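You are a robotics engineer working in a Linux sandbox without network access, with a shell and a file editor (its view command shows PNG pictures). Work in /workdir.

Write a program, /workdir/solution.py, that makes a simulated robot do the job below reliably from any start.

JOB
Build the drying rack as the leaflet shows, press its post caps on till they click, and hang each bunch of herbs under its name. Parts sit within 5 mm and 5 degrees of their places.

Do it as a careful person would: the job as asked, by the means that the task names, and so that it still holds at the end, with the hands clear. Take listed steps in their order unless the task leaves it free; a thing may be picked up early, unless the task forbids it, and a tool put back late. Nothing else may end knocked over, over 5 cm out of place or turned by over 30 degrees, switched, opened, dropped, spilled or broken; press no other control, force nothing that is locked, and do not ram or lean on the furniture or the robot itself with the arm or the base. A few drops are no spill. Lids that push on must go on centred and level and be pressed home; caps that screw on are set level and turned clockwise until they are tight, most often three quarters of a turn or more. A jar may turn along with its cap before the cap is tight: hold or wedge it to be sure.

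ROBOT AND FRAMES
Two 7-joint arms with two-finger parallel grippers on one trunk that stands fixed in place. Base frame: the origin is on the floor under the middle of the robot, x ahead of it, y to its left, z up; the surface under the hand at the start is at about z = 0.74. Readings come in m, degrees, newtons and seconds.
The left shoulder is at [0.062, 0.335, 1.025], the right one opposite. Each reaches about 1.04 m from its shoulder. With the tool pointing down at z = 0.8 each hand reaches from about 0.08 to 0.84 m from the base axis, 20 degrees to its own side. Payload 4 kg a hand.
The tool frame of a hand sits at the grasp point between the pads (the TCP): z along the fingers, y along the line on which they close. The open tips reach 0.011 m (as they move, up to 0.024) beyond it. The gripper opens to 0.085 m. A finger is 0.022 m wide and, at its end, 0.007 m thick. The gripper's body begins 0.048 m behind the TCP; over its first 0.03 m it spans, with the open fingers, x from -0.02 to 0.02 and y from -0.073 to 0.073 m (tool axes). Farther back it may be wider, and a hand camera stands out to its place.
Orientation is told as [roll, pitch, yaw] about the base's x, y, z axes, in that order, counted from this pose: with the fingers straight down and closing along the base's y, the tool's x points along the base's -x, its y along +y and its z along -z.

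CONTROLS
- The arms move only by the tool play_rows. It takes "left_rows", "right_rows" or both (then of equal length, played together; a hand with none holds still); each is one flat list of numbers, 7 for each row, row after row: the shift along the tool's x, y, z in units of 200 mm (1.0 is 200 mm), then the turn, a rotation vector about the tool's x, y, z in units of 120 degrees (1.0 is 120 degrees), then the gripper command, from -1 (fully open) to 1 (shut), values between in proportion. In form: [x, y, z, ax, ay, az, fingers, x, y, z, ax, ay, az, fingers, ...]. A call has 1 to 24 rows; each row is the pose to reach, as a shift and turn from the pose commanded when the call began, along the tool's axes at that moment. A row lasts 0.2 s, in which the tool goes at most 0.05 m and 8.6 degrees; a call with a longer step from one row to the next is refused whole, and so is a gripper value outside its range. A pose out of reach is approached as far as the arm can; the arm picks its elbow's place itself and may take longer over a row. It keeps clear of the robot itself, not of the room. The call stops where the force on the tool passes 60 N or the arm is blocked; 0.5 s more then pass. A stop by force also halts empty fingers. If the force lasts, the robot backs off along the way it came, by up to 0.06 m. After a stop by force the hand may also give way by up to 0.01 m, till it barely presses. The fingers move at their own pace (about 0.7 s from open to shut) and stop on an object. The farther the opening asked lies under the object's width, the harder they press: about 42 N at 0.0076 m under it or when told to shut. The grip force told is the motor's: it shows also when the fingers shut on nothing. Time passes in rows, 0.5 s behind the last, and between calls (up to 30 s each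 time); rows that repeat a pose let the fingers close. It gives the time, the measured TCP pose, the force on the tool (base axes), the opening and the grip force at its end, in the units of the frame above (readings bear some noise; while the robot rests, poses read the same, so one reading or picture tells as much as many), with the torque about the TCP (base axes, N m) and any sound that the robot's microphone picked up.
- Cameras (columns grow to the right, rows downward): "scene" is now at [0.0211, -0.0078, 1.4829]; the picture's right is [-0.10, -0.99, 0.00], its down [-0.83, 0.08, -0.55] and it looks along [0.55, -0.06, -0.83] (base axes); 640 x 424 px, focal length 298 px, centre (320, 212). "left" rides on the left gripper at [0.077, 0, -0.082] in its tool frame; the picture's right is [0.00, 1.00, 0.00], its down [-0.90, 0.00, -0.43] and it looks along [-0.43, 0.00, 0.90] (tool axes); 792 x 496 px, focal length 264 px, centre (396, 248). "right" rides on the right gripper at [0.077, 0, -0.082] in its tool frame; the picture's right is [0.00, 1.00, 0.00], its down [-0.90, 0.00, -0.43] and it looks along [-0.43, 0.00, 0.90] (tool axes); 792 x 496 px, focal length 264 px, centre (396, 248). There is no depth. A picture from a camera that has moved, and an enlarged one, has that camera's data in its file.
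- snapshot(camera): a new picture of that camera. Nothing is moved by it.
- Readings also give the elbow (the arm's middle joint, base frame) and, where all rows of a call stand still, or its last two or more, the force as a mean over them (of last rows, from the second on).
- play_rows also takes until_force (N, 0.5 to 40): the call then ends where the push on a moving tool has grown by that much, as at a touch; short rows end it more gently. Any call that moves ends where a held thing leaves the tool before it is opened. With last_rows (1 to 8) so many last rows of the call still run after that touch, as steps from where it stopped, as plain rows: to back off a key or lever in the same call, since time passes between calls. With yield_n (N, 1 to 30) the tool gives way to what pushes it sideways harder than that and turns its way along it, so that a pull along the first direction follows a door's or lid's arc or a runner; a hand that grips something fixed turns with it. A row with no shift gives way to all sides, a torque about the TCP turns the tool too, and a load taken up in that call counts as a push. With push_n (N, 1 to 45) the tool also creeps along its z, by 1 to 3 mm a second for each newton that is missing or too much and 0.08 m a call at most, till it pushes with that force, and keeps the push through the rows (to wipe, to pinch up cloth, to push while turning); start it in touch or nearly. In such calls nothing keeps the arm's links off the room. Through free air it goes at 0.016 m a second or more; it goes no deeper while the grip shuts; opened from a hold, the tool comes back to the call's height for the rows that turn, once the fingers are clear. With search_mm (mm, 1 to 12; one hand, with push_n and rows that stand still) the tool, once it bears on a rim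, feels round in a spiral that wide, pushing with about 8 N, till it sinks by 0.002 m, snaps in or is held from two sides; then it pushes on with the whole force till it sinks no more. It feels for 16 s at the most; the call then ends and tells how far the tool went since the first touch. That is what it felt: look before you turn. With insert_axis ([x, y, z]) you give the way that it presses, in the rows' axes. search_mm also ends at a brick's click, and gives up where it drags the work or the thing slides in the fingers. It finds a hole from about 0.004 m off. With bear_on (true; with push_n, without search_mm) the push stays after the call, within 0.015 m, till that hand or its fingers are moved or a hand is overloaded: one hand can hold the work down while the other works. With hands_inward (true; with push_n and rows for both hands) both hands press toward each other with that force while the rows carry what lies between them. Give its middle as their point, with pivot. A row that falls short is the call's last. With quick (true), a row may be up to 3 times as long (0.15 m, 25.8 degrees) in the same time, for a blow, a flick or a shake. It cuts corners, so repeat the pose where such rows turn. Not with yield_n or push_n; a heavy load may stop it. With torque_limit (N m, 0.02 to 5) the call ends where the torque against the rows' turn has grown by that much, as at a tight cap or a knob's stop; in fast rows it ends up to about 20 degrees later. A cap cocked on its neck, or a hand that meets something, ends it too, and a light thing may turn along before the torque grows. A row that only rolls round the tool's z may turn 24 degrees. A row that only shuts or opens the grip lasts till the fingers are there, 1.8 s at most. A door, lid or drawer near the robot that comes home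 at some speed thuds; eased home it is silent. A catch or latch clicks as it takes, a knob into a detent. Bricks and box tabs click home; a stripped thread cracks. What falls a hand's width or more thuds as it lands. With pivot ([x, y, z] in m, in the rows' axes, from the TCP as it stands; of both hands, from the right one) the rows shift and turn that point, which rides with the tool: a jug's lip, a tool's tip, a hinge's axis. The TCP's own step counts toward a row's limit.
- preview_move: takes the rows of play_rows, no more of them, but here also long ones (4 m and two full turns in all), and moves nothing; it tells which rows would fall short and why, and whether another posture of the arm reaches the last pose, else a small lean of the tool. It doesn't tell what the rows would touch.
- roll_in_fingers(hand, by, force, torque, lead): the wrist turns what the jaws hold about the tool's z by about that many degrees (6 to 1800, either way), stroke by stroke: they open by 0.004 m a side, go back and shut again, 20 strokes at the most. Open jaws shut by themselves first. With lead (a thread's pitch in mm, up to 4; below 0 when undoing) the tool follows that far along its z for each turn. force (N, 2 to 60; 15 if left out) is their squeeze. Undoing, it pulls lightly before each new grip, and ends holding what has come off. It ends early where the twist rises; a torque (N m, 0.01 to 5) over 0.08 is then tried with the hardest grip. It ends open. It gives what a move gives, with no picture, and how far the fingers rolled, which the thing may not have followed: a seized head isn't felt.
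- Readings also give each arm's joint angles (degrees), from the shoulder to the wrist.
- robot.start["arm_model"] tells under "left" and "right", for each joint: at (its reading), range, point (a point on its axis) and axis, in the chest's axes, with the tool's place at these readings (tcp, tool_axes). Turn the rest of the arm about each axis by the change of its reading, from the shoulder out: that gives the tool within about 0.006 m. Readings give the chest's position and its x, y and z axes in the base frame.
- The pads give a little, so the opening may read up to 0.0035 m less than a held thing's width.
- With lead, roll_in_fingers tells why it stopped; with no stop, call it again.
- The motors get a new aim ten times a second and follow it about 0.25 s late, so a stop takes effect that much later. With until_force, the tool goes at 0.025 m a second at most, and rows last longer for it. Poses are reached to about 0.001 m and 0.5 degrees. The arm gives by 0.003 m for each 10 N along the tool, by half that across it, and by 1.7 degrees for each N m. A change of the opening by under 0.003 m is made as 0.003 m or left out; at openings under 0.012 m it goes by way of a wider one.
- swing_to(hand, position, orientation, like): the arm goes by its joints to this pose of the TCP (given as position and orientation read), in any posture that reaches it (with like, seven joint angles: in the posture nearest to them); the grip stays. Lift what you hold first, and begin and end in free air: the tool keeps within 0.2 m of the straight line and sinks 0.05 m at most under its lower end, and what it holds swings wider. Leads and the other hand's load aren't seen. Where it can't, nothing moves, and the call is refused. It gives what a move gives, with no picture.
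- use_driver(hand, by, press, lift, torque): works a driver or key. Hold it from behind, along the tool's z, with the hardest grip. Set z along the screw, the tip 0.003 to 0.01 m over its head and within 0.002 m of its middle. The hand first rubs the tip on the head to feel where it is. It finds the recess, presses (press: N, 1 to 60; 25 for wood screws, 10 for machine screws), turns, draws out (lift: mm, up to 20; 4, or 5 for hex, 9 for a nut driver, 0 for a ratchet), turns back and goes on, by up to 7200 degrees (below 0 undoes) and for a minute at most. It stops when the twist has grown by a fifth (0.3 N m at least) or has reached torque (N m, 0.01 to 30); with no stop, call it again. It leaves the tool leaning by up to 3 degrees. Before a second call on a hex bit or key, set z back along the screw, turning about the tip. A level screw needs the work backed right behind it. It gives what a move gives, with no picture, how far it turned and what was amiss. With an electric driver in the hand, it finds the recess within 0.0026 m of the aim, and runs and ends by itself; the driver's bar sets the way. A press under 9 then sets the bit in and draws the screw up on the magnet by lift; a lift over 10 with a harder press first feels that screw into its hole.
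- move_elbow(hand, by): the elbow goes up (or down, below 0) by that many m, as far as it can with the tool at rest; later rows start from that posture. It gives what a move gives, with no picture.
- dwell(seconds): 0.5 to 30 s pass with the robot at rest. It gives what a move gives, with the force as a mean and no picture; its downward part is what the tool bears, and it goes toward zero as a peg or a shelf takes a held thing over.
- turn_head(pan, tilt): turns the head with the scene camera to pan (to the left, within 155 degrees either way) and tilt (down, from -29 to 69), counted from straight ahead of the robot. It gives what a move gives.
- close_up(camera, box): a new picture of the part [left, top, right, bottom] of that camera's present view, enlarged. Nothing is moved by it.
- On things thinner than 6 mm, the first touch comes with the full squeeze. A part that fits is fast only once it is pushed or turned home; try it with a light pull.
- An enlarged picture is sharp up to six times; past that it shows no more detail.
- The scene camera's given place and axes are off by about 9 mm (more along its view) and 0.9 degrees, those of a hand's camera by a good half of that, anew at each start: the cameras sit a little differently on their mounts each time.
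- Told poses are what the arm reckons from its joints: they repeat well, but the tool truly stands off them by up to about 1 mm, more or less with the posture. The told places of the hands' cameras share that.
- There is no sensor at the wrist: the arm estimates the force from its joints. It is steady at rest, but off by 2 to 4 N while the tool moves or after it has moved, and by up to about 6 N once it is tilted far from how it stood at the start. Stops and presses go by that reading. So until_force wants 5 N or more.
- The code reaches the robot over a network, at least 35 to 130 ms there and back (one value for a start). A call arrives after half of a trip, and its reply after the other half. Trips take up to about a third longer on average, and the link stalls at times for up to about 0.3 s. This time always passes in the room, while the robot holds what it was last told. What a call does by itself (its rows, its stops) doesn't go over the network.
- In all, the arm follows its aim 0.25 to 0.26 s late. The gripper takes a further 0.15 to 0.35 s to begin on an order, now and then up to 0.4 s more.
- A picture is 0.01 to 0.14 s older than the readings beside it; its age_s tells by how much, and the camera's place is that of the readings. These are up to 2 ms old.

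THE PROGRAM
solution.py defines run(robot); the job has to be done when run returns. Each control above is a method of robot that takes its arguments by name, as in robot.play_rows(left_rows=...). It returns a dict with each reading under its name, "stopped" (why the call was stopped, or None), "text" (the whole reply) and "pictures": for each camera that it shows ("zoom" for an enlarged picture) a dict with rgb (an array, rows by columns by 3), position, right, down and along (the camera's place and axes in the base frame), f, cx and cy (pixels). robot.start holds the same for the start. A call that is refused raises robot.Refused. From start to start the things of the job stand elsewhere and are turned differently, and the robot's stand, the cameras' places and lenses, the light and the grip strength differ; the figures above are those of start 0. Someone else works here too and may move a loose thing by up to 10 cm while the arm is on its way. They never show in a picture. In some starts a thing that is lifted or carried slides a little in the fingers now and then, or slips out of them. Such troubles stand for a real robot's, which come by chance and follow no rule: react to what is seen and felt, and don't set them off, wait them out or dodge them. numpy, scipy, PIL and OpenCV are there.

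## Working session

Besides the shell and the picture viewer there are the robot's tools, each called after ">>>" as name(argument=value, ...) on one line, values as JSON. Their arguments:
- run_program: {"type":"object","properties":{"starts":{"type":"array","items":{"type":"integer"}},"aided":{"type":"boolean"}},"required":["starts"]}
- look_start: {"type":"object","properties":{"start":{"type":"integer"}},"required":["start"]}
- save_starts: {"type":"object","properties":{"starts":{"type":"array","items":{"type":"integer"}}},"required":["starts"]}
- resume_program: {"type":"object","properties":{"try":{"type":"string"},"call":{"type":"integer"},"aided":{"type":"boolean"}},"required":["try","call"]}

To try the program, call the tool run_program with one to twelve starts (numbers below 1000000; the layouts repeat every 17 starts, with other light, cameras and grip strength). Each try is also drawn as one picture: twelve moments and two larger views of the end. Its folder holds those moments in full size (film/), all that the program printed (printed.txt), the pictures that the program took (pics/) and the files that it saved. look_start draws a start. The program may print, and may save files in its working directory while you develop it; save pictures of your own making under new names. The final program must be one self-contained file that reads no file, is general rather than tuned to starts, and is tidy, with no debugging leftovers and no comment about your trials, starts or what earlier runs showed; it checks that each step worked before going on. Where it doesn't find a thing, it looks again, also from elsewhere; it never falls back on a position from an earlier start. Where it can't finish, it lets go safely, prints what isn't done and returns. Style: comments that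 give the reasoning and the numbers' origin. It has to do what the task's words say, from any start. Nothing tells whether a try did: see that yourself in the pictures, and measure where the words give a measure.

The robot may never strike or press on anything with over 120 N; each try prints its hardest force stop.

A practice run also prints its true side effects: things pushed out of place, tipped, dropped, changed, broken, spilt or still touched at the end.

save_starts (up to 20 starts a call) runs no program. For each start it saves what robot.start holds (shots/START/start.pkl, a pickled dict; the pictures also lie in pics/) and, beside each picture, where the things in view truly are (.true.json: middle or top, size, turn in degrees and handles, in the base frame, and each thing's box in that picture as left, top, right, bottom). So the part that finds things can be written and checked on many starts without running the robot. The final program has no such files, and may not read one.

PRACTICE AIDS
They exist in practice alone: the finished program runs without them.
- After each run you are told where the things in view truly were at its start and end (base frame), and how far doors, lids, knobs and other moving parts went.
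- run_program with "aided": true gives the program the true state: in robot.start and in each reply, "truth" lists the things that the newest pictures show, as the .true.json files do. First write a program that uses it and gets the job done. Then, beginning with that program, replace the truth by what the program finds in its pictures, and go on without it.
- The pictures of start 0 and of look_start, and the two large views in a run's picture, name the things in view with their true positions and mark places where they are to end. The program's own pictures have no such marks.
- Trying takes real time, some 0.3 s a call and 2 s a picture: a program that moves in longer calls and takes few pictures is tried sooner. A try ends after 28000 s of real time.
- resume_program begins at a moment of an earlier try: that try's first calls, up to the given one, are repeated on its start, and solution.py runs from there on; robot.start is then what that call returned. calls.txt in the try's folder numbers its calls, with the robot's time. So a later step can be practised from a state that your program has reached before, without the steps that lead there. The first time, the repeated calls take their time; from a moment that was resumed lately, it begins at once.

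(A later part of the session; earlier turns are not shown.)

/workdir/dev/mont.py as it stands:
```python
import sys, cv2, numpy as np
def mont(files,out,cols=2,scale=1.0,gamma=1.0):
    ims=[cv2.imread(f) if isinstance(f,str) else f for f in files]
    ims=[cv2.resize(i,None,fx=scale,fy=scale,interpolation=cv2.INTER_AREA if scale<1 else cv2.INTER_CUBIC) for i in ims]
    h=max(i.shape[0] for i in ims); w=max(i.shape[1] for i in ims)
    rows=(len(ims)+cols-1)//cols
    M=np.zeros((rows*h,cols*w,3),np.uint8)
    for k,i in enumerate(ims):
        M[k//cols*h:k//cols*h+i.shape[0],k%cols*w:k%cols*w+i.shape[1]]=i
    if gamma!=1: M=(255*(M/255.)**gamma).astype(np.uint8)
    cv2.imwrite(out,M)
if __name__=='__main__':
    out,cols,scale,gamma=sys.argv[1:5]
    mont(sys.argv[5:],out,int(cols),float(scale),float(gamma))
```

>>> run_program(starts=[192,193,194,195,196,197,198,199,200,201,202,203])

```text
start 192: the program ran to its end; ended at 1518 s after 806 calls; force stops 0; side effects: none; picture: runs/047_start192/film.png
truly, at the start (base frame, m): rack base middle [0.794, 0.055, 0.757], turned -81.0 degrees; rack post middle [0.497, 0.096, 0.75], turned 90.0 degrees; drying screen middle [0.683, 0.297, 0.748], turned 1.0 degrees; wooden key middle [0.644, -0.309, 0.746], turned -155.0 degrees; wooden key middle [0.587, -0.453, 0.746], turned -8.0 degrees; rack post middle [0.548, 0.023, 0.75], turned 95.0 degrees; drying screen middle [0.663, 0.413, 0.748], turned 0.0 degrees; wooden key middle [0.837, -0.387, 0.746], turned -78.0 degrees; wooden key middle [0.741, -0.394, 0.746], turned -86.0 degrees; lavender bunch middle [0.772, -0.228, 0.752], turned -84.0 degrees; marigold bunch middle [0.555, -0.171, 0.752], turned -87.0 degrees; mint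 bunch middle [0.76, -0.282, 0.752], turned -90.0 degrees; rose bunch middle [0.542, -0.322, 0.752], turned -119.0 degrees; chamomile bunch middle [0.724, -0.166, 0.752], turned -94.0 degrees; cornflower bunch middle [0.595, -0.229, 0.752], turned -84.0 degrees; peg rail middle [0.641, 0.032, 0.749], turned -90.0 degrees
truly, at the end (base frame, m): rack base middle [0.631, 0.027, 0.757], turned -86.0 degrees; rack post middle [0.622, 0.162, 0.879], turned 94.0 degrees; drying screen middle [0.631, 0.026, 0.81], turned -86.0 degrees; wooden key middle [0.617, 0.162, 0.796], turned -86.0 degrees; wooden key middle [0.617, 0.161, 0.838], turned -86.0 degrees; rack post middle [0.641, -0.107, 0.879], turned -86.0 degrees; drying screen middle [0.632, 0.027, 0.852], turned -86.0 degrees; wooden key middle [0.636, -0.108, 0.838], turned -86.0 degrees; wooden key middle [0.636, -0.108, 0.796], turned -86.0 degrees; lavender bunch middle [0.596, 0.122, 0.94], turned -86.0 degrees; marigold bunch middle [0.599, 0.083, 0.94], turned -86.0 degrees; mint bunch middle [0.601, 0.044, 0.94], turned -86.0 degrees; rose bunch middle [0.604, 0.005, 0.94], turned -86.0 degrees; chamomile bunch middle [0.607, -0.033, 0.94], turned -86.0 degrees; cornflower bunch middle [0.609, -0.072, 0.94], turned -86.0 degrees; peg rail middle [0.612, 0.026, 0.994], turned -86.0 degrees
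The rack is built and the herbs are hung.

start 193: the program ran to its end; ended at 1252 s after 678 calls; force stops 0; side effects: none; picture: runs/047_start193/film.png
truly, at the start (base frame, m): rack base middle [0.616, -0.056, 0.757], turned -102.0 degrees; rack post middle [0.324, -0.044, 0.75], turned 89.0 degrees; drying screen middle [0.553, 0.183, 0.748], turned -1.0 degrees; wooden key middle [0.36, -0.526, 0.746], turned -131.0 degrees; wooden key middle [0.458, -0.489, 0.746], turned -179.0 degrees; rack post middle [0.406, -0.038, 0.75], turned 82.0 degrees; drying screen middle [0.706, 0.331, 0.748], turned -8.0 degrees; wooden key middle [0.497, -0.585, 0.746], turned -139.0 degrees; wooden key middle [0.565, -0.538, 0.746], turned -8.0 degrees; lavender bunch middle [0.63, -0.332, 0.752], turned -89.0 degrees; marigold bunch middle [0.447, -0.25, 0.752], turned -90.0 degrees; mint bunch middle [0.564, -0.423, 0.752], turned -118.0 degrees; rose bunch middle [0.391, -0.4, 0.752], turned -75.0 degrees; chamomile bunch middle [0.639, -0.275, 0.752], turned -92.0 degrees; cornflower bunch middle [0.4, -0.303, 0.752], turned -86.0 degrees; peg rail middle [0.481, -0.05, 0.749], turned -90.0 degrees
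truly, at the end (base frame, m): rack base middle [0.617, -0.056, 0.757], turned -102.0 degrees; rack post middle [0.588, -0.187, 0.879], turned 78.0 degrees; drying screen middle [0.616, -0.054, 0.81], turned -102.0 degrees; wooden key middle [0.583, -0.187, 0.838], turned -102.0 degrees; wooden key middle [0.641, 0.078, 0.796], turned -103.0 degrees; rack post middle [0.646, 0.076, 0.879], turned 78.0 degrees; drying screen middle [0.617, -0.055, 0.852], turned -102.0 degrees; wooden key middle [0.583, -0.186, 0.796], turned -102.0 degrees; wooden key middle [0.641, 0.078, 0.838], turned -102.0 degrees; lavender bunch middle [0.609, 0.046, 0.94], turned -102.0 degrees; marigold bunch middle [0.602, 0.008, 0.94], turned -102.0 degrees; mint bunch middle [0.593, -0.03, 0.94], turned -102.0 degrees; rose bunch middle [0.585, -0.068, 0.94], turned -102.0 degrees; chamomile bunch middle [0.576, -0.106, 0.94], turned -103.0 degrees; cornflower bunch middle [0.568, -0.144, 0.94], turned -102.0 degrees; peg rail middle [0.598, -0.051, 0.994], turned -102.0 degrees
The rack is built and the herbs are hung.

start 194: the program ran to its end; ended at 1328 s after 717 calls; force stops 0; side effects: none; picture: runs/047_start194/film.png
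truly, at the start (base frame, m): rack base middle [0.712, -0.009, 0.757], turned -93.0 degrees; rack post middle [0.448, -0.012, 0.75], turned 92.0 degrees; drying screen middle [0.676, 0.234, 0.748], turned -177.0 degrees; wooden key middle [0.531, -0.484, 0.746], turned -10.0 degrees; wooden key middle [0.724, -0.53, 0.746], turned 138.0 degrees; rack post middle [0.493, -0.017, 0.75], turned 90.0 degrees; drying screen middle [0.62, 0.381, 0.748], turned 5.0 degrees; wooden key middle [0.464, -0.464, 0.746], turned 127.0 degrees; wooden key middle [0.639, -0.444, 0.746], turned -131.0 degrees; lavender bunch middle [0.682, -0.267, 0.752], turned -91.0 degrees; marigold bunch middle [0.525, -0.212, 0.752], turned -91.0 degrees; mint bunch middle [0.667, -0.355, 0.752], turned -98.0 degrees; rose bunch middle [0.506, -0.35, 0.752], turned -92.0 degrees; chamomile bunch middle [0.684, -0.215, 0.752], turned -87.0 degrees; cornflower bunch middle [0.541, -0.294, 0.752], turned -92.0 degrees; peg rail middle [0.576, -0.014, 0.749], turned -91.0 degrees
truly, at the end (base frame, m): rack base middle [0.655, -0.002, 0.757], turned -95.0 degrees; rack post middle [0.643, -0.136, 0.879], turned 85.0 degrees; drying screen middle [0.655, -0.002, 0.852], turned 85.0 degrees; wooden key middle [0.662, 0.133, 0.838], turned -95.0 degrees; wooden key middle [0.639, -0.136, 0.838], turned -95.0 degrees; rack post middle [0.666, 0.133, 0.879], turned 85.0 degrees; drying screen middle [0.656, -0.002, 0.81], turned -95.0 degrees; wooden key middle [0.662, 0.133, 0.796], turned -95.0 degrees; wooden key middle [0.639, -0.136, 0.796], turned -95.0 degrees; lavender bunch middle [0.635, 0.098, 0.94], turned -95.0 degrees; marigold bunch middle [0.633, 0.059, 0.94], turned -95.0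 degrees; mint bunch middle [0.629, 0.02, 0.94], turned -95.0 degrees; rose bunch middle [0.626, -0.019, 0.94], turned -95.0 degrees; chamomile bunch middle [0.622, -0.058, 0.94], turned -95.0 degrees; cornflower bunch middle [0.618, -0.097, 0.94], turned -95.0 degrees; peg rail middle [0.637, -0.001, 0.994], turned -95.0 degrees
The rack is built and the herbs are hung.

start 195: the program ran to its end; ended at 1345 s after 572 calls; force stops 0; side effects: none; picture: runs/047_start195/film.png
truly, at the start (base frame, m): rack base middle [0.577, 0.044, 0.757], turned -96.0 degrees; rack post middle [0.295, 0.066, 0.75], turned 99.0 degrees; drying screen middle [0.524, 0.283, 0.748], turned -1.0 degrees; wooden key middle [0.329, -0.485, 0.746], turned -154.0 degrees; wooden key middle [0.272, -0.163, 0.746], turned 53.0 degrees; rack post middle [0.353, 0.05, 0.75], turned 90.0 degrees; drying screen middle [0.458, 0.448, 0.748], turned -2.0 degrees; wooden key middle [0.383, -0.415, 0.746], turned -101.0 degrees; wooden key middle [0.565, -0.378, 0.746], turned -110.0 degrees; lavender bunch middle [0.582, -0.22, 0.752], turned -85.0 degrees; marigold bunch middle [0.386, -0.161, 0.752], turned -90.0 degrees; mint bunch middle [0.565, -0.284, 0.752], turned -80.0 degrees; rose bunch middle [0.376, -0.287, 0.752], turned -79.0 degrees; chamomile bunch middle [0.549, -0.166, 0.752], turned -91.0 degrees; cornflower bunch middle [0.385, -0.219, 0.752], turned -90.0 degrees; peg rail middle [0.428, 0.034, 0.749], turned -93.0 degrees
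truly, at the end (base frame, m): rack base middle [0.479, -0.13, 0.796], turned -79.0 degrees; rack post middle [0.385, -0.284, 0.804], turned 100.0 degrees; drying screen middle [0.386, -0.145, 0.801], turned -79.0 degrees; wooden key middle [0.374, -0.011, 0.776], turned -80.0 degrees; wooden key middle [0.465, -0.269, 0.776], turned -80.0 degrees; rack post middle [0.333, -0.019, 0.798], turned 100.0 degrees; drying screen middle [0.426, -0.139, 0.797], turned -79.0 degrees; wooden key middle [0.425, -0.276, 0.782], turned -79.0 degrees; wooden key middle [0.414, -0.005, 0.776], turned -81.0 degrees; lavender bunch middle [0.584, -0.294, 0.752], turned -85.0 degrees; marigold bunch middle [0.373, -0.166, 0.751], turned -95.0 degrees; mint bunch middle [0.568, -0.322, 0.752], turned -80.0 degrees; rose bunch middle [0.376, -0.287, 0.751], turned -80.0 degrees; chamomile bunch middle [0.462, -0.193, 0.754], turned -169.0 degrees; cornflower bunch middle [0.387, -0.219, 0.75], turned -90.0 degrees; peg rail middle [0.239, -0.173, 0.787], turned -79.0 degrees
Gave up: not found: rail. Not done: the rail, the left cap, the right cap, the bunch for peg 1, the bunch for peg 2, the bunch for peg 3, the bunch for peg 4, the bunch for peg 5, the bunch for peg 6.

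start 196: the program ran to its end; ended at 1269 s after 687 calls; force stops 0; side effects: none; picture: runs/047_start196/film.png
truly, at the start (base frame, m): rack base middle [0.711, 0.079, 0.757], turned -3.0 degrees; rack post middle [0.341, 0.03, 0.75], turned 87.0 degrees; drying screen middle [0.47, 0.237, 0.748], turned -4.0 degrees; wooden key middle [0.517, -0.452, 0.746], turned 164.0 degrees; wooden key middle [0.365, -0.48, 0.746], turned 140.0 degrees; rack post middle [0.391, 0.006, 0.75], turned 88.0 degrees; drying screen middle [0.483, 0.356, 0.748], turned 0.0 degrees; wooden key middle [0.363, -0.411, 0.746], turned -98.0 degrees; wooden key middle [0.618, -0.415, 0.746], turned -70.0 degrees; lavender bunch middle [0.568, -0.263, 0.752], turned -90.0 degrees; marigold bunch middle [0.445, -0.193, 0.752], turned -89.0 degrees; mint bunch middle [0.571, -0.337, 0.752], turned -91.0 degrees; rose bunch middle [0.384, -0.341, 0.752], turned -98.0 degrees; chamomile bunch middle [0.601, -0.183, 0.752], turned -109.0 degrees; cornflower bunch middle [0.404, -0.261, 0.752], turned -100.0 degrees; peg rail middle [0.483, 0.013, 0.749], turned -91.0 degrees
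truly, at the end (base frame, m): rack base middle [0.643, 0.017, 0.757], turned -83.0 degrees; rack post middle [0.66, -0.117, 0.879], turned 97.0 degrees; drying screen middle [0.644, 0.017, 0.81], turned -83.0 degrees; wooden key middle [0.621, 0.15, 0.796], turned -83.0 degrees; wooden key middle [0.656, -0.118, 0.796], turned -82.0 degrees; rack post middle [0.625, 0.15, 0.879], turned 98.0 degrees; drying screen middle [0.643, 0.017, 0.852], turned -83.0 degrees; wooden key middle [0.655, -0.118, 0.838], turned -82.0 degrees; wooden key middle [0.621, 0.149, 0.838], turned -82.0 degrees; lavender bunch middle [0.603, 0.11, 0.94], turned -83.0 degrees; marigold bunch middle [0.608, 0.071, 0.94], turned -83.0 degrees; mint bunch middle [0.613, 0.033, 0.94], turned -83.0 degrees; rose bunch middle [0.631, -0.004, 0.94], turned -83.0 degrees; chamomile bunch middle [0.622, -0.045, 0.94], turned -83.0 degrees; cornflower bunch middle [0.627, -0.084, 0.94], turned -83.0 degrees; peg rail middle [0.624, 0.014, 0.994], turned -83.0 degrees
The rack is built and the herbs are hung.

start 197: the program ran to its end; ended at 1231 s after 680 calls; force stops 0; side effects: none; picture: runs/047_start197/film.png
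truly, at the start (base frame, m): rack base middle [0.705, -0.02, 0.757], turned 166.0 degrees; rack post middle [0.339, -0.08, 0.75], turned 94.0 degrees; drying screen middle [0.478, 0.17, 0.748], turned 5.0 degrees; wooden key middle [0.39, -0.575, 0.746], turned 140.0 degrees; wooden key middle [0.362, -0.451, 0.746], turned -45.0 degrees; rack post middle [0.391, -0.038, 0.75], turned 93.0 degrees; drying screen middle [0.525, 0.305, 0.748], turned -2.0 degrees; wooden key middle [0.599, -0.481, 0.746], turned -96.0 degrees; wooden key middle [0.492, -0.499, 0.746], turned 34.0 degrees; lavender bunch middle [0.603, -0.326, 0.752], turned -80.0 degrees; marigold bunch middle [0.415, -0.262, 0.752], turned -102.0 degrees; mint bunch middle [0.67, -0.413, 0.752], turned -76.0 degrees; rose bunch middle [0.488, -0.389, 0.752], turned -92.0 degrees; chamomile bunch middle [0.599, -0.248, 0.752], turned -88.0 degrees; cornflower bunch middle [0.416, -0.332, 0.752], turned -83.0 degrees; peg rail middle [0.582, -0.159, 0.749], turned 0.0 degrees
truly, at the end (base frame, m): rack base middle [0.633, -0.028, 0.757], turned -99.0 degrees; rack post middle [0.612, -0.161, 0.879], turned 81.0 degrees; drying screen middle [0.632, -0.027, 0.81], turned -99.0 degrees; wooden key middle [0.65, 0.106, 0.796], turned -99.0 degrees; wooden key middle [0.607, -0.161, 0.838], turned -99.0 degrees; rack post middle [0.654, 0.105, 0.879], turned 81.0 degrees; drying screen middle [0.633, -0.028, 0.852], turned -99.0 degrees; wooden key middle [0.607, -0.161, 0.796], turned -99.0 degrees; wooden key middle [0.65, 0.106, 0.838], turned -99.0 degrees; lavender bunch middle [0.62, 0.073, 0.94], turned -99.0 degrees; marigold bunch middle [0.613, 0.035, 0.94], turned -99.0 degrees;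 mint bunch middle [0.608, -0.004, 0.94], turned -99.0 degrees; rose bunch middle [0.601, -0.042, 0.94], turned -100.0 degrees; chamomile bunch middle [0.596, -0.081, 0.94], turned -99.0 degrees; cornflower bunch middle [0.589, -0.12, 0.94], turned -99.0 degrees; peg rail middle [0.614, -0.025, 0.994], turned -99.0 degrees
The rack is built and the herbs are hung.

start 198: the program ran to its end; ended at 1424 s after 722 calls; force stops 0; side effects: none; picture: runs/047_start198/film.png
truly, at the start (base frame, m): rack base middle [0.734, -0.001, 0.757], turned -14.0 degrees; rack post middle [0.361, -0.019, 0.75], turned 92.0 degrees; drying screen middle [0.484, 0.183, 0.748], turned 2.0 degrees; wooden key middle [0.355, -0.547, 0.746], turned 40.0 degrees; wooden key middle [0.561, -0.563, 0.746], turned -30.0 degrees; rack post middle [0.403, -0.05, 0.75], turned 90.0 degrees; drying screen middle [0.504, 0.307, 0.748], turned -1.0 degrees; wooden key middle [0.634, -0.52, 0.746], turned -176.0 degrees; wooden key middle [0.456, -0.519, 0.746], turned 134.0 degrees; lavender bunch middle [0.637, -0.328, 0.752], turned -90.0 degrees; marigold bunch middle [0.425, -0.25, 0.752], turned -91.0 degrees; mint bunch middle [0.644, -0.419, 0.752], turned -85.0 degrees; rose bunch middle [0.439, -0.371, 0.752], turned -89.0 degrees; chamomile bunch middle [0.657, -0.199, 0.752], turned -122.0 degrees; cornflower bunch middle [0.422, -0.314, 0.752], turned -88.0 degrees; peg rail middle [0.492, -0.041, 0.749], turned 80.0 degrees
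truly, at the end (base frame, m): rack base middle [0.635, 0.035, 0.757], turned -84.0 degrees; rack post middle [0.621, 0.169, 0.879], turned 96.0 degrees; drying screen middle [0.634, 0.034, 0.81], turned -84.0 degrees; wooden key middle [0.616, 0.169, 0.838], turned -84.0 degrees; wooden key middle [0.645, -0.099, 0.838], turned -84.0 degrees; rack post middle [0.65, -0.099, 0.879], turned 96.0 degrees; drying screen middle [0.635, 0.036, 0.852], turned -84.0 degrees; wooden key middle [0.616, 0.169, 0.796], turned -84.0 degrees; wooden key middle [0.645, -0.099, 0.796], turned -84.0 degrees; lavender bunch middle [0.597, 0.129, 0.94], turned -84.0 degrees; marigold bunch middle [0.6, 0.09, 0.94], turned -84.0 degrees; mint bunch middle [0.604, 0.052, 0.94], turned -84.0 degrees; rose bunch middle [0.609, 0.013, 0.94], turned -83.0 degrees; chamomile bunch middle [0.613, -0.026, 0.94], turned -84.0 degrees; cornflower bunch middle [0.617, -0.065, 0.94], turned -84.0 degrees; peg rail middle [0.616, 0.033, 0.994], turned -84.0 degrees
The rack is built and the herbs are hung.

start 199: the program ran to its end; ended at 1535 s after 788 calls; force stops 0; side effects: none; picture: runs/047_start199/film.png
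truly, at the start (base frame, m): rack base middle [0.774, 0.092, 0.757], turned -88.0 degrees; rack post middle [0.498, 0.106, 0.75], turned 82.0 degrees; drying screen middle [0.665, 0.35, 0.748], turned 0.0 degrees; wooden key middle [0.631, -0.373, 0.746], turned -143.0 degrees; wooden key middle [0.705, -0.352, 0.746], turned -5.0 degrees; rack post middle [0.553, 0.1, 0.75], turned 90.0 degrees; drying screen middle [0.655, 0.459, 0.748], turned 0.0 degrees; wooden key middle [0.567, -0.407, 0.746], turned 175.0 degrees; wooden key middle [0.597, -0.295, 0.746], turned 109.0 degrees; lavender bunch middle [0.743, -0.177, 0.752], turned -83.0 degrees; marigold bunch middle [0.575, -0.111, 0.752], turned -97.0 degrees; mint bunch middle [0.79, -0.244, 0.752], turned -95.0 degrees; rose bunch middle [0.586, -0.23, 0.752], turned -91.0 degrees; chamomile bunch middle [0.724, -0.119, 0.752], turned -92.0 degrees; cornflower bunch middle [0.579, -0.171, 0.752], turned -87.0 degrees; peg rail middle [0.636, 0.105, 0.749], turned -80.0 degrees
truly, at the end (base frame, m): rack base middle [0.586, 0.09, 0.757], turned -97.0 degrees; rack post middle [0.603, 0.224, 0.879], turned 83.0 degrees; drying screen middle [0.587, 0.09, 0.81], turned -97.0 degrees; wooden key middle [0.565, -0.044, 0.796], turned -97.0 degrees; wooden key middle [0.598, 0.224, 0.838], turned -97.0 degrees; rack post middle [0.569, -0.044, 0.879], turned 83.0 degrees; drying screen middle [0.586, 0.09, 0.852], turned -97.0 degrees; wooden key middle [0.598, 0.224, 0.796], turned -97.0 degrees; wooden key middle [0.565, -0.043, 0.838], turned -97.0 degrees; lavender bunch middle [0.57, 0.189, 0.939], turned -97.0 degrees; marigold bunch middle [0.566, 0.15, 0.939], turned -97.0 degrees; mint bunch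 middle [0.561, 0.112, 0.939], turned -97.0 degrees; rose bunch middle [0.556, 0.073, 0.939], turned -97.0 degrees; chamomile bunch middle [0.551, 0.034, 0.939], turned -97.0 degrees; cornflower bunch middle [0.546, -0.005, 0.939], turned -98.0 degrees; peg rail middle [0.567, 0.091, 0.993], turned -97.0 degrees
The rack is built and the herbs are hung.

start 200: the program ran to its end; ended at 1042 s after 524 calls; force stops 0; side effects: none; picture: runs/047_start200/film.png
truly, at the start (base frame, m): rack base middle [0.693, 0.032, 0.757], turned -91.0 degrees; rack post middle [0.452, 0.041, 0.75], turned 92.0 degrees; drying screen middle [0.608, 0.284, 0.748], turned 6.0 degrees; wooden key middle [0.439, -0.293, 0.746], turned 7.0 degrees; wooden key middle [0.793, -0.113, 0.746], turned 174.0 degrees; rack post middle [0.503, 0.065, 0.75], turned 90.0 degrees; drying screen middle [0.573, 0.449, 0.748], turned -6.0 degrees; wooden key middle [0.473, -0.432, 0.746], turned 133.0 degrees; wooden key middle [0.778, -0.439, 0.746], turned 116.0 degrees; lavender bunch middle [0.703, -0.213, 0.752], turned -94.0 degrees; marigold bunch middle [0.52, -0.144, 0.752], turned -86.0 degrees; mint bunch middle [0.737, -0.293, 0.752], turned -75.0 degrees; rose bunch middle [0.569, -0.337, 0.752], turned -105.0 degrees; chamomile bunch middle [0.686, -0.16, 0.752], turned -90.0 degrees; cornflower bunch middle [0.553, -0.259, 0.752], turned -92.0 degrees; peg rail middle [0.569, 0.049, 0.749], turned -94.0 degrees
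truly, at the end (base frame, m): rack base middle [0.634, 0.032, 0.757], turned -81.0 degrees; rack post middle [0.654, -0.101, 0.879], turned 99.0 degrees; drying screen middle [0.634, 0.032, 0.852], turned -81.0 degrees; wooden key middle [0.649, -0.102, 0.796], turned -81.0 degrees; wooden key middle [0.649, -0.102, 0.838], turned -81.0 degrees; rack post middle [0.614, 0.166, 0.879], turned 99.0 degrees; drying screen middle [0.634, 0.031, 0.81], turned -81.0 degrees; wooden key middle [0.609, 0.165, 0.796], turned -80.0 degrees; wooden key middle [0.609, 0.164, 0.838], turned -81.0 degrees; lavender bunch middle [0.703, -0.213, 0.752], turned -94.0 degrees; marigold bunch middle [0.52, -0.144, 0.752], turned -86.0 degrees; mint bunch middle [0.737, -0.293, 0.752], turned -75.0 degrees; rose bunch middle [0.569, -0.337, 0.752], turned -105.0 degrees; chamomile bunch middle [0.504, -0.212, 0.752], turned -92.0 degrees; cornflower bunch middle [0.553, -0.259, 0.752], turned -92.0 degrees; peg rail middle [0.629, 0.488, 0.749], turned -138.0 degrees
Gave up: the rail is not where it lay. Not done: the rail, the left cap, the right cap, the bunch for peg 1, the bunch for peg 2, the bunch for peg 3, the bunch for peg 4, the bunch for peg 5, the bunch for peg 6.

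start 201: the program ran to its end; ended at 1208 s after 646 calls; force stops 0; side effects: none; picture: runs/047_start201/film.png
truly, at the start (base frame, m): rack base middle [0.712, 0.048, 0.757], turned -101.0 degrees; rack post middle [0.455, 0.029, 0.75], turned 90.0 degrees; drying screen middle [0.63, 0.298, 0.748], turned 1.0 degrees; wooden key middle [0.601, -0.343, 0.746], turned -82.0 degrees; wooden key middle [0.765, -0.377, 0.746], turned -155.0 degrees; rack post middle [0.499, 0.034, 0.75], turned 89.0 degrees; drying screen middle [0.69, 0.429, 0.748], turned -2.0 degrees; wooden key middle [0.749, -0.479, 0.746], turned -118.0 degrees; wooden key middle [0.502, -0.405, 0.746], turned -57.0 degrees; lavender bunch middle [0.665, -0.218, 0.752], turned -88.0 degrees; marigold bunch middle [0.504, -0.149, 0.752], turned -91.0 degrees; mint bunch middle [0.666, -0.282, 0.752], turned -100.0 degrees; rose bunch middle [0.52, -0.285, 0.752], turned -89.0 degrees; chamomile bunch middle [0.695, -0.159, 0.752], turned -96.0 degrees; cornflower bunch middle [0.482, -0.213, 0.752], turned -101.0 degrees; peg rail middle [0.573, 0.051, 0.749], turned -88.0 degrees
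truly, at the end (base frame, m): rack base middle [0.618, 0.048, 0.757], turned -97.0 degrees; rack post middle [0.602, -0.086, 0.879], turned 83.0 degrees; drying screen middle [0.618, 0.049, 0.852], turned 83.0 degrees; wooden key middle [0.629, 0.183, 0.838], turned -96.0 degrees; wooden key middle [0.629, 0.183, 0.796], turned -96.0 degrees; rack post middle [0.633, 0.182, 0.879], turned 84.0 degrees; drying screen middle [0.619, 0.049, 0.81], turned -97.0 degrees; wooden key middle [0.597, -0.086, 0.796], turned -97.0 degrees; wooden key middle [0.597, -0.085, 0.838], turned -97.0 degrees; lavender bunch middle [0.601, 0.149, 0.94], turned -97.0 degrees; marigold bunch middle [0.597, 0.11, 0.94], turned -97.0 degrees; mint bunch middle [0.592, 0.071, 0.94], turned -97.0 degrees; rose bunch middle [0.586, 0.033, 0.94], turned -96.0 degrees; chamomile bunch middle [0.582, -0.006, 0.94], turned -97.0 degrees; cornflower bunch middle [0.578, -0.045, 0.94], turned -96.0 degrees; peg rail middle [0.599, 0.051, 0.994], turned -97.0 degrees
The rack is built and the herbs are hung.

start 202: the program ran to its end; ended at 1348 s after 723 calls; force stops 0; side effects: none; picture: runs/047_start202/film.png
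truly, at the start (base frame, m): rack base middle [0.72, 0.071, 0.757], turned -169.0 degrees; rack post middle [0.345, 0.042, 0.75], turned 82.0 degrees; drying screen middle [0.489, 0.29, 0.748], turned 4.0 degrees; wooden key middle [0.392, -0.401, 0.746], turned -177.0 degrees; wooden key middle [0.701, -0.196, 0.746], turned -139.0 degrees; rack post middle [0.403, 0.05, 0.75], turned 90.0 degrees; drying screen middle [0.505, 0.409, 0.748], turned 0.0 degrees; wooden key middle [0.448, -0.397, 0.746], turned -166.0 degrees; wooden key middle [0.465, -0.481, 0.746], turned -85.0 degrees; lavender bunch middle [0.584, -0.215, 0.752], turned -84.0 degrees; marigold bunch middle [0.401, -0.164, 0.752], turned -80.0 degrees; mint bunch middle [0.615, -0.325, 0.752], turned -115.0 degrees; rose bunch middle [0.432, -0.284, 0.752], turned -89.0 degrees; chamomile bunch middle [0.634, -0.103, 0.752], turned -82.0 degrees; cornflower bunch middle [0.422, -0.228, 0.752], turned -93.0 degrees; peg rail middle [0.481, 0.064, 0.749], turned -87.0 degrees
truly, at the end (base frame, m): rack base middle [0.59, 0.091, 0.757], turned -100.0 degrees; rack post middle [0.568, -0.042, 0.879], turned 80.0 degrees; drying screen middle [0.591, 0.091, 0.852], turned 80.0 degrees; wooden key middle [0.563, -0.041, 0.796], turned -100.0 degrees; wooden key middle [0.563, -0.041, 0.838], turned -100.0 degrees; rack post middle [0.613, 0.224, 0.879], turned 81.0 degrees; drying screen middle [0.59, 0.092, 0.81], turned -99.0 degrees; wooden key middle [0.608, 0.225, 0.796], turned -100.0 degrees; wooden key middle [0.608, 0.226, 0.838], turned -99.0 degrees; lavender bunch middle [0.578, 0.193, 0.94], turned -100.0 degrees; marigold bunch middle [0.572, 0.154, 0.94], turned -100.0 degrees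; mint bunch middle [0.566, 0.116, 0.94], turned -100.0 degrees; rose bunch middle [0.558, 0.077, 0.94], turned -99.0 degrees; chamomile bunch middle [0.552, 0.039, 0.94], turned -100.0 degrees; cornflower bunch middle [0.546, 0.0, 0.94], turned -100.0 degrees; peg rail middle [0.571, 0.095, 0.994], turned -100.0 degrees
The rack is built and the herbs are hung.

start 203: the program ran to its end; ended at 1549 s after 768 calls; force stops 0; side effects: none; picture: runs/047_start203/film.png
truly, at the start (base frame, m): rack base middle [0.849, -0.039, 0.757], turned -166.0 degrees; rack post middle [0.431, -0.09, 0.75], turned 91.0 degrees; drying screen middle [0.584, 0.196, 0.748], turned 1.0 degrees; wooden key middle [0.463, -0.478, 0.746], turned 129.0 degrees; wooden key middle [0.582, -0.586, 0.746], turned 14.0 degrees; rack post middle [0.482, -0.094, 0.75], turned 92.0 degrees; drying screen middle [0.605, 0.309, 0.748], turned 0.0 degrees; wooden key middle [0.596, -0.45, 0.746], turned -140.0 degrees; wooden key middle [0.708, -0.529, 0.746], turned 141.0 degrees; lavender bunch middle [0.708, -0.323, 0.752], turned -84.0 degrees; marigold bunch middle [0.522, -0.273, 0.752], turned -88.0 degrees; mint bunch middle [0.722, -0.432, 0.752], turned -92.0 degrees; rose bunch middle [0.562, -0.374, 0.752], turned -93.0 degrees; chamomile bunch middle [0.667, -0.261, 0.752], turned -91.0 degrees; cornflower bunch middle [0.521, -0.322, 0.752], turned -90.0 degrees; peg rail middle [0.606, -0.032, 0.749], turned -85.0 degrees
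truly, at the end (base frame, m): rack base middle [0.634, -0.032, 0.757], turned -96.0 degrees; rack post middle [0.619, -0.166, 0.879], turned 84.0 degrees; drying screen middle [0.635, -0.032, 0.81], turned -96.0 degrees; wooden key middle [0.615, -0.166, 0.796], turned -96.0 degrees; wooden key middle [0.614, -0.166, 0.838], turned -95.0 degrees; rack post middle [0.648, 0.103, 0.879], turned 84.0 degrees; drying screen middle [0.632, -0.033, 0.852], turned -96.0 degrees; wooden key middle [0.643, 0.103, 0.796], turned -96.0 degrees; wooden key middle [0.643, 0.103, 0.838], turned -95.0 degrees; lavender bunch middle [0.615, 0.068, 0.94], turned -96.0 degrees; marigold bunch middle [0.612, 0.029, 0.94], turned -96.0 degrees; mint bunch middle [0.607, -0.01, 0.94], turned 84.0 degrees; rose bunch middle [0.603, -0.048, 0.94], turned -96.0 degrees; chamomile bunch middle [0.6, -0.087, 0.94], turned -95.0 degrees; cornflower bunch middle [0.594, -0.126, 0.94], turned -96.0 degrees; peg rail middle [0.615, -0.03, 0.994], turned -96.0 degrees
The rack is built and the herbs are hung.
```

View /workdir/runs/047_start195/film.png

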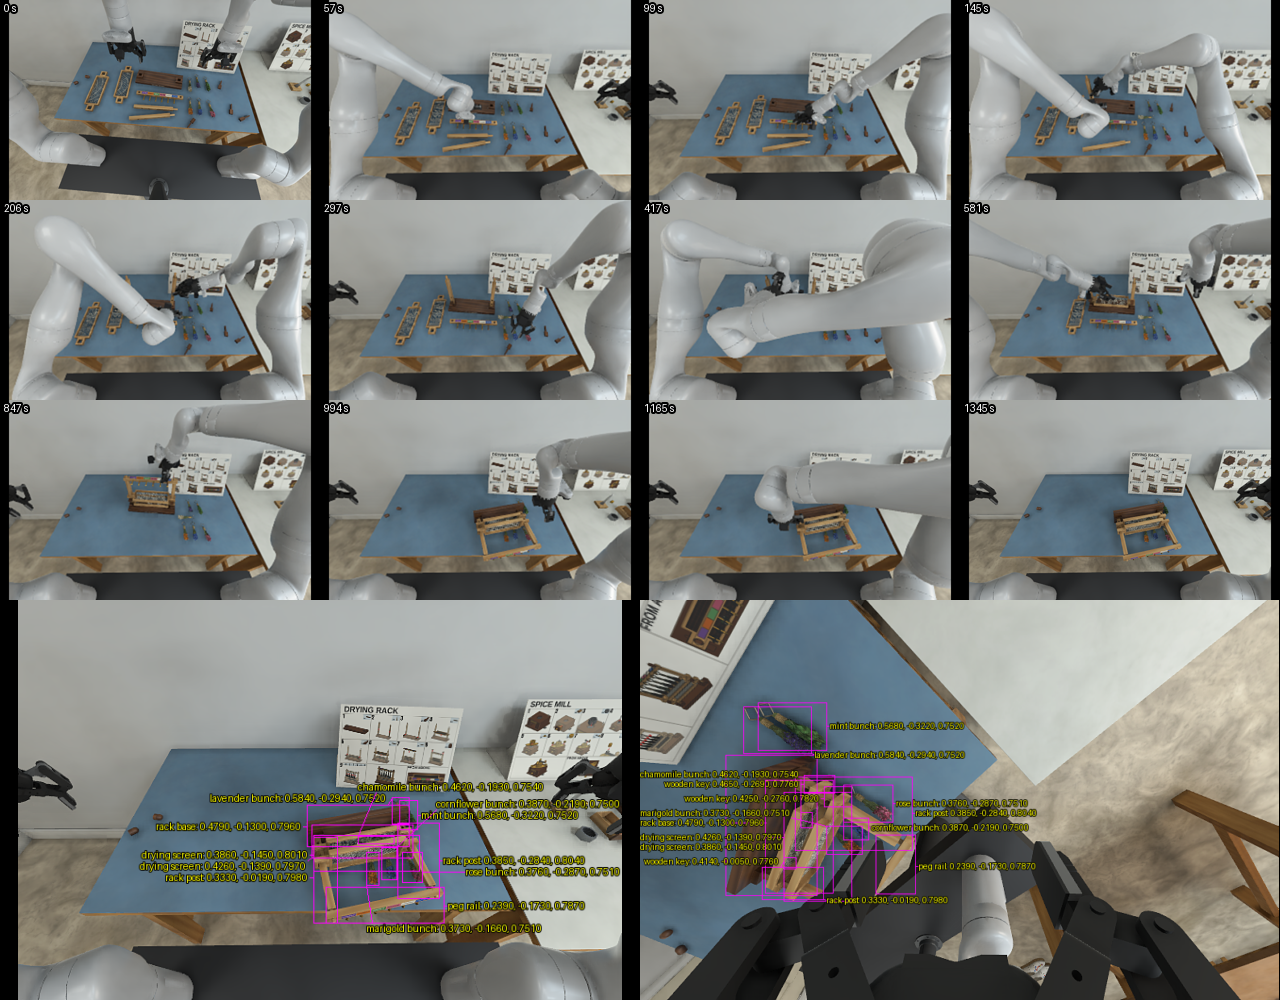

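View /workdir/runs/047_start200/film.png

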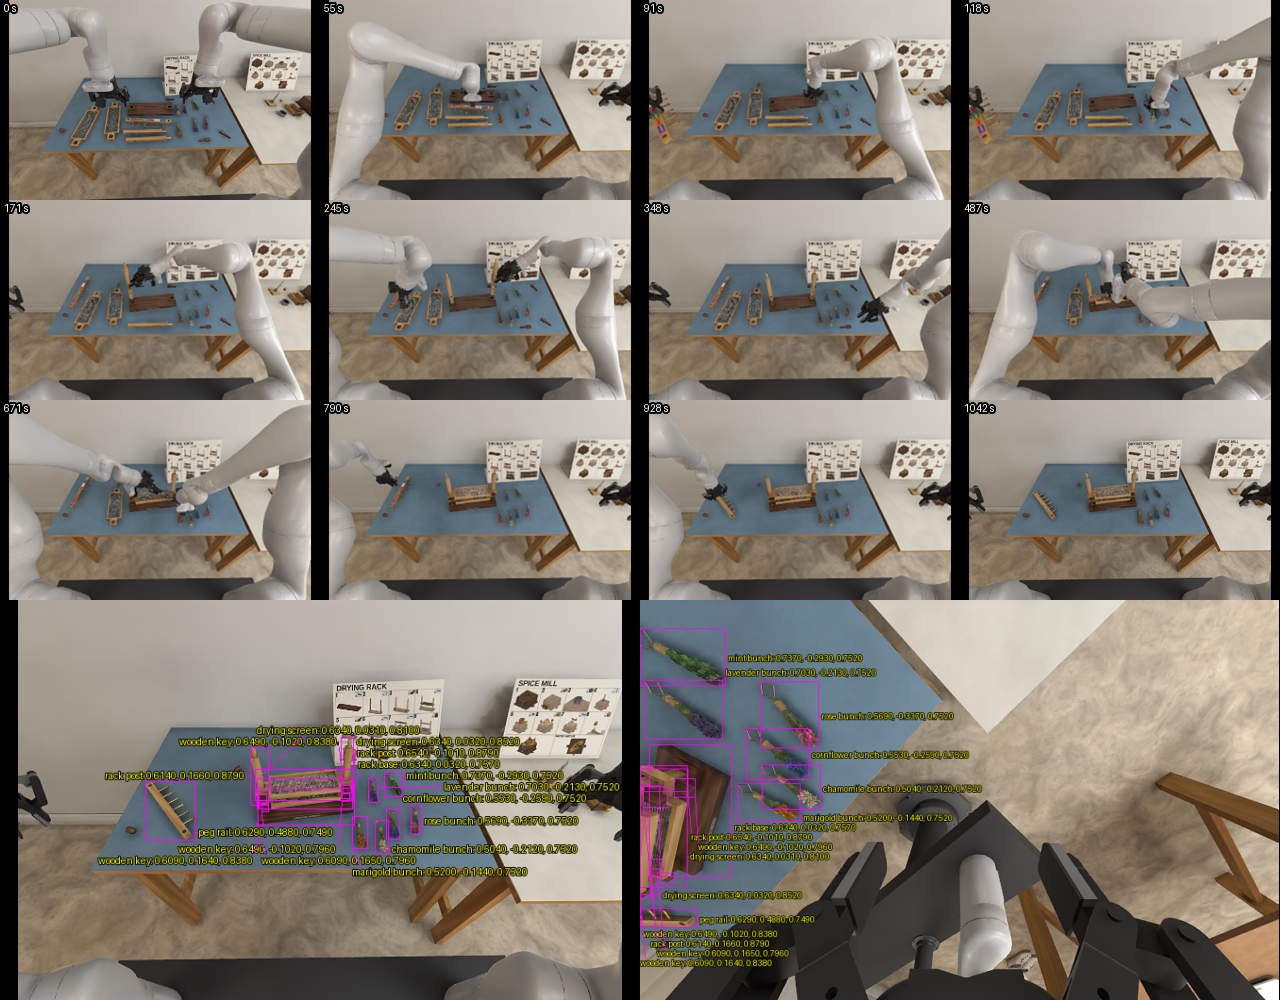

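```bash
cd /workdir; ls runs/047_start195 | head; ls runs/047_start195/pics | wc -l; sed -n '470,575p' runs/047_start195/calls.txt | cut -c1-170
```

```text
calls.txt
film
film.png
pics
printed.txt
solution.py
430
470 1067.3 s snapshot
471 1074.0 s play_rows
472 1074.1 s snapshot
473 1079.8 s play_rows
474 1082.7 s play_rows
475 1082.8 s snapshot
476 1087.9 s play_rows
477 1090.9 s play_rows
478 1091.0 s snapshot
479 1096.1 s play_rows
480 1098.6 s play_rows
481 1098.8 s snapshot
482 1103.4 s play_rows
483 1108.0 s play_rows
484 1108.1 s snapshot
485 1111.0 s play_rows
486 1111.2 s snapshot
487 1116.2 s play_rows
488 1116.3 s snapshot
489 1123.0 s play_rows
490 1123.1 s snapshot
491 1128.7 s play_rows
492 1131.6 s play_rows
493 1131.7 s snapshot
494 1137.0 s play_rows
495 1140.0 s play_rows
496 1140.1 s snapshot
497 1145.0 s play_rows
498 1147.5 s play_rows
499 1147.6 s snapshot
500 1152.2 s play_rows
501 1156.7 s play_rows
502 1156.8 s snapshot
503 1159.8 s play_rows
504 1159.9 s snapshot
505 1164.8 s play_rows
506 1164.9 s snapshot
507 1171.8 s play_rows
508 1171.9 s snapshot
509 1177.4 s play_rows
510 1180.3 s play_rows
511 1180.4 s snapshot
512 1185.5 s play_rows
513 1188.5 s play_rows
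514 1188.6 s snapshot
515 1193.7 s play_rows
516 1196.2 s play_rows
517 1196.3 s snapshot
518 1201.0 s play_rows
519 1205.5 s play_rows
520 1205.7 s snapshot
521 1208.6 s play_rows
522 1208.7 s snapshot
523 1213.5 s play_rows
524 1213.6 s snapshot
525 1219.9 s play_rows
526 1220.0 s snapshot
527 1225.5 s play_rows
528 1228.4 s play_rows
529 1228.5 s snapshot
530 1233.6 s play_rows
531 1236.6 s play_rows
532 1236.7 s snapshot
533 1241.7 s play_rows
534 1244.2 s play_rows
535 1244.3 s snapshot
536 1248.7 s play_rows
537 1253.2 s play_rows
538 1253.3 s snapshot
539 1256.3 s play_rows
540 1256.4 s snapshot
541 1261.3 s play_rows
542 1261.4 s snapshot
543 1268.0 s play_rows
544 1268.1 s snapshot
545 1273.6 s play_rows
546 1276.5 s play_rows
547 1276.6 s snapshot
548 1281.8 s play_rows
549 1284.8 s play_rows
550 1284.9 s snapshot
551 1290.0 s play_rows
552 1292.5 s play_rows
553 1292.6 s snapshot
554 1297.3 s play_rows
555 1301.8 s play_rows
556 1301.9 s snapshot
557 1304.9 s play_rows
558 1305.0 s snapshot
559 1309.8 s play_rows
560 1309.9 s snapshot
561 1316.2 s play_rows
562 1316.4 s snapshot
563 1321.7 s play_rows
564 1324.5 s play_rows
565 1324.7 s snapshot
566 1329.7 s play_rows
567 1332.6 s play_rows
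568 1332.8 s snapshot
569 1337.8 s play_rows
570 1340.3 s play_rows
571 1340.4 s snapshot
572 1345.0 s play_rows
```

```bash
cd /workdir && awk '$2>790 && $2<1000' runs/047_start195/calls.txt | cut -c1-120 | tr '\n' ';' ; echo; ls runs/047_start195/pics | sed -n '280,360p' | tr '\n' ' '; cat dev/pic.py
```

```text
388 810.7 s play_rows;389 810.9 s close_up;390 813.5 s play_rows;391 813.6 s snapshot;392 847.2 s play_rows;393 847.3 s snapshot;394 882.1 s play_rows;395 886.2 s play_rows;396 887.8 s play_rows;397 889.4 s play_rows;398 891.0 s play_rows;399 892.5 s play_rows;400 894.1 s play_rows;401 895.5 s play_rows;402 897.2 s play_rows;403 898.7 s play_rows;404 901.4 s play_rows;405 901.5 s snapshot;406 904.3 s play_rows;407 904.4 s snapshot;408 909.2 s play_rows;409 910.6 s play_rows;410 912.9 s play_rows;411 913.0 s snapshot;412 916.0 s play_rows;413 916.1 s snapshot;414 920.6 s play_rows;415 920.7 s snapshot;416 926.5 s play_rows;417 929.4 s play_rows;418 929.5 s snapshot;419 934.5 s play_rows;420 937.4 s play_rows;421 937.5 s snapshot;422 942.9 s play_rows;423 945.8 s play_rows;424 945.9 s snapshot;425 950.9 s play_rows;426 953.6 s play_rows;427 953.7 s snapshot;428 958.2 s play_rows;429 962.8 s play_rows;430 962.9 s snapshot;431 965.8 s play_rows;432 965.9 s snapshot;433 970.7 s play_rows;434 970.8 s snapshot;435 977.5 s play_rows;436 977.6 s snapshot;437 983.4 s play_rows;438 986.3 s play_rows;439 986.4 s snapshot;440 991.4 s play_rows;441 994.3 s play_rows;442 994.4 s snapshot;443 999.5 s play_rows;
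418_zoom.png 420_left.json 420_left.png 421_zoom.json 421_zoom.png 424_left.json 424_left.png 425_zoom.json 425_zoom.png 428_zoom.json 428_zoom.png 430_right.json 430_right.png 433_right.json 433_right.png 435_zoom.json 435_zoom.png 437_right.json 437_right.png 440_right.json 440_right.png 453_left.json 453_left.png 455_left.json 455_left.png 459_left.json 459_left.png 461_left.json 461_left.png 463_left.json 463_left.png 466_right.json 466_right.png 469_left.json 469_left.png 473_right.json 473_right.png 476_left.json 476_left.png 479_right.json 479_right.png 481_right.json 481_right.png 483_right.json 483_right.png 485_right.json 485_right.png 488_left.json 488_left.png 492_right.json 492_right.png 495_left.json 495_left.png 498_right.json 498_right.png 500_right.json 500_right.png 502_right.json 502_right.png 504_right.json 504_right.png 507_left.json 507_left.png 510_right.json 510_right.png 514_left.json 514_left.png 517_right.json 517_right.png 519_right.json 519_right.png 521_right.json 521_right.png 523_right.json 523_right.png 526_left.json 526_left.png 529_right.json 529_right.png 532_left.json 532_left.png """pic.py out scale cols run:call ... : montage of the pictures taken at these calls"""
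exec(open('/workdir/dev/replay.py').read())
fs=[]
for a in sys.argv[4:]:
    d,c=a.split(':'); P=pictures_of('/workdir/runs/'+d)
    for k in c.split(','): fs.append(P[int(k)]['file'])
os.system(f'python3 /workdir/dev/mont.py {sys.argv[1]} {sys.argv[3]} {sys.argv[2]} 0.8 '+' '.join(fs))
```

```bash
cd /workdir && awk '$2>750' runs/047_start200/calls.txt | cut -c1-120 | tr '\n' ';' ; echo; ls runs/047_start200/pics | grep png | tail -50 | tr '\n' ' '; wc -l src/*
```

```text
391 753.9 s play_rows;392 754.1 s snapshot;393 754.2 s close_up;394 757.4 s play_rows;395 762.9 s play_rows;396 765.1 s play_rows;397 765.2 s snapshot;398 765.3 s close_up;399 771.7 s play_rows;400 773.7 s play_rows;401 773.9 s snapshot;402 774.0 s close_up;403 776.0 s play_rows;404 778.3 s play_rows;405 778.4 s snapshot;406 778.5 s close_up;407 782.2 s play_rows;408 785.6 s play_rows;409 790.2 s play_rows;410 791.6 s play_rows;411 791.7 s snapshot;412 793.6 s play_rows;413 796.4 s play_rows;414 798.4 s play_rows;415 798.5 s snapshot;416 800.2 s play_rows;417 802.3 s play_rows;418 804.1 s play_rows;419 804.2 s snapshot;420 807.6 s play_rows;421 809.5 s play_rows;422 809.7 s snapshot;423 811.5 s play_rows;424 814.3 s play_rows;425 816.2 s play_rows;426 816.4 s snapshot;427 818.4 s play_rows;428 820.7 s play_rows;429 822.8 s play_rows;430 824.6 s play_rows;431 824.8 s snapshot;432 830.5 s play_rows;433 831.9 s play_rows;434 832.0 s snapshot;435 836.7 s play_rows;436 839.3 s play_rows;437 841.2 s play_rows;438 841.3 s snapshot;439 843.3 s play_rows;440 847.9 s play_rows;441 850.7 s play_rows;442 853.5 s play_rows;443 854.7 s play_rows;444 856.9 s play_rows;445 857.0 s snapshot;446 866.3 s play_rows;447 867.8 s play_rows;448 867.9 s snapshot;449 874.0 s play_rows;450 875.5 s play_rows;451 875.5 s snapshot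;452 880.7 s play_rows;453 882.5 s play_rows;454 882.6 s snapshot;455 886.7 s play_rows;456 888.1 s play_rows;457 888.2 s snapshot;458 892.5 s play_rows;459 895.1 s play_rows;460 897.0 s play_rows;461 897.1 s snapshot;462 903.7 s play_rows;463 905.7 s play_rows;464 908.3 s play_rows;465 909.7 s play_rows;466 909.8 s snapshot;467 914.0 s play_rows;468 915.8 s play_rows;469 915.9 s snapshot;470 920.9 s play_rows;471 922.3 s play_rows;472 922.4 s snapshot;473 926.4 s play_rows;474 928.0 s play_rows;475 928.1 s snapshot;476 933.3 s play_rows;477 935.1 s play_rows;478 935.2 s snapshot;479 939.2 s play_rows;480 940.8 s play_rows;481 940.9 s snapshot;482 946.1 s play_rows;483 947.6 s play_rows;484 947.7 s snapshot;485 951.9 s play_rows;486 953.3 s play_rows;487 953.4 s snapshot;488 958.9 s play_rows;489 960.3 s play_rows;490 960.4 s snapshot;491 964.7 s play_rows;492 966.3 s play_rows;493 966.5 s snapshot;494 971.7 s play_rows;495 973.1 s play_rows;496 973.2 s snapshot;497 977.4 s play_rows;498 979.0 s play_rows;499 979.1 s snapshot;500 984.5 s play_rows;501 986.0 s play_rows;502 986.1 s snapshot;503 990.3 s play_rows;504 992.1 s play_rows;505 992.3 s snapshot;506 997.6 s play_rows;507 999.2 s play_rows;508 999.3 s snapshot;509 1003.5 s play_rows;510 1005.2 s play_rows;511 1005.3 s snapshot;512 1014.6 s play_rows;513 1016.0 s play_rows;514 1016.1 s snapshot;515 1020.5 s play_rows;516 1022.3 s play_rows;517 1022.4 s snapshot;518 1028.1 s play_rows;519 1029.7 s play_rows;520 1029.8 s snapshot;521 1034.0 s play_rows;522 1035.4 s play_rows;523 1035.5 s snapshot;524 1041.5 s play_rows;
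412_left.png 416_left.png 421_left.png 424_left.png 428_left.png 435_right.png 436_left.png 437_zoom.png 439_left.png 440_zoom.png 444_left.png 445_zoom.png 448_left.png 449_zoom.png 452_left.png 453_zoom.png 459_left.png 463_left.png 467_left.png 470_left.png 474_left.png 479_left.png 483_left.png 487_left.png 494_left.png 497_left.png 500_left.png 504_left.png 507_left.png 511_left.png 516_left.png 519_left.png 522_left.png 526_left.png 529_left.png 532_left.png 535_left.png 538_left.png 541_left.png 544_left.png 547_left.png 551_left.png 554_left.png 557_left.png 560_left.png 563_left.png 566_left.png 569_left.png 573_left.png 576_left.png     94 src/10_geom.py
   123 src/20_shape.py
   182 src/25_parts.py
   231 src/30_fit.py
   268 src/35_find.py
   115 src/40_kin.py
    54 src/45_clear.py
   366 src/50_hand.py
   105 src/55_holds.py
   207 src/60_bench.py
   364 src/70_handling.py
    54 src/75_site.py
   100 src/76_rack.py
   209 src/78_fitting.py
   309 src/80_build.py
  2781 total
```

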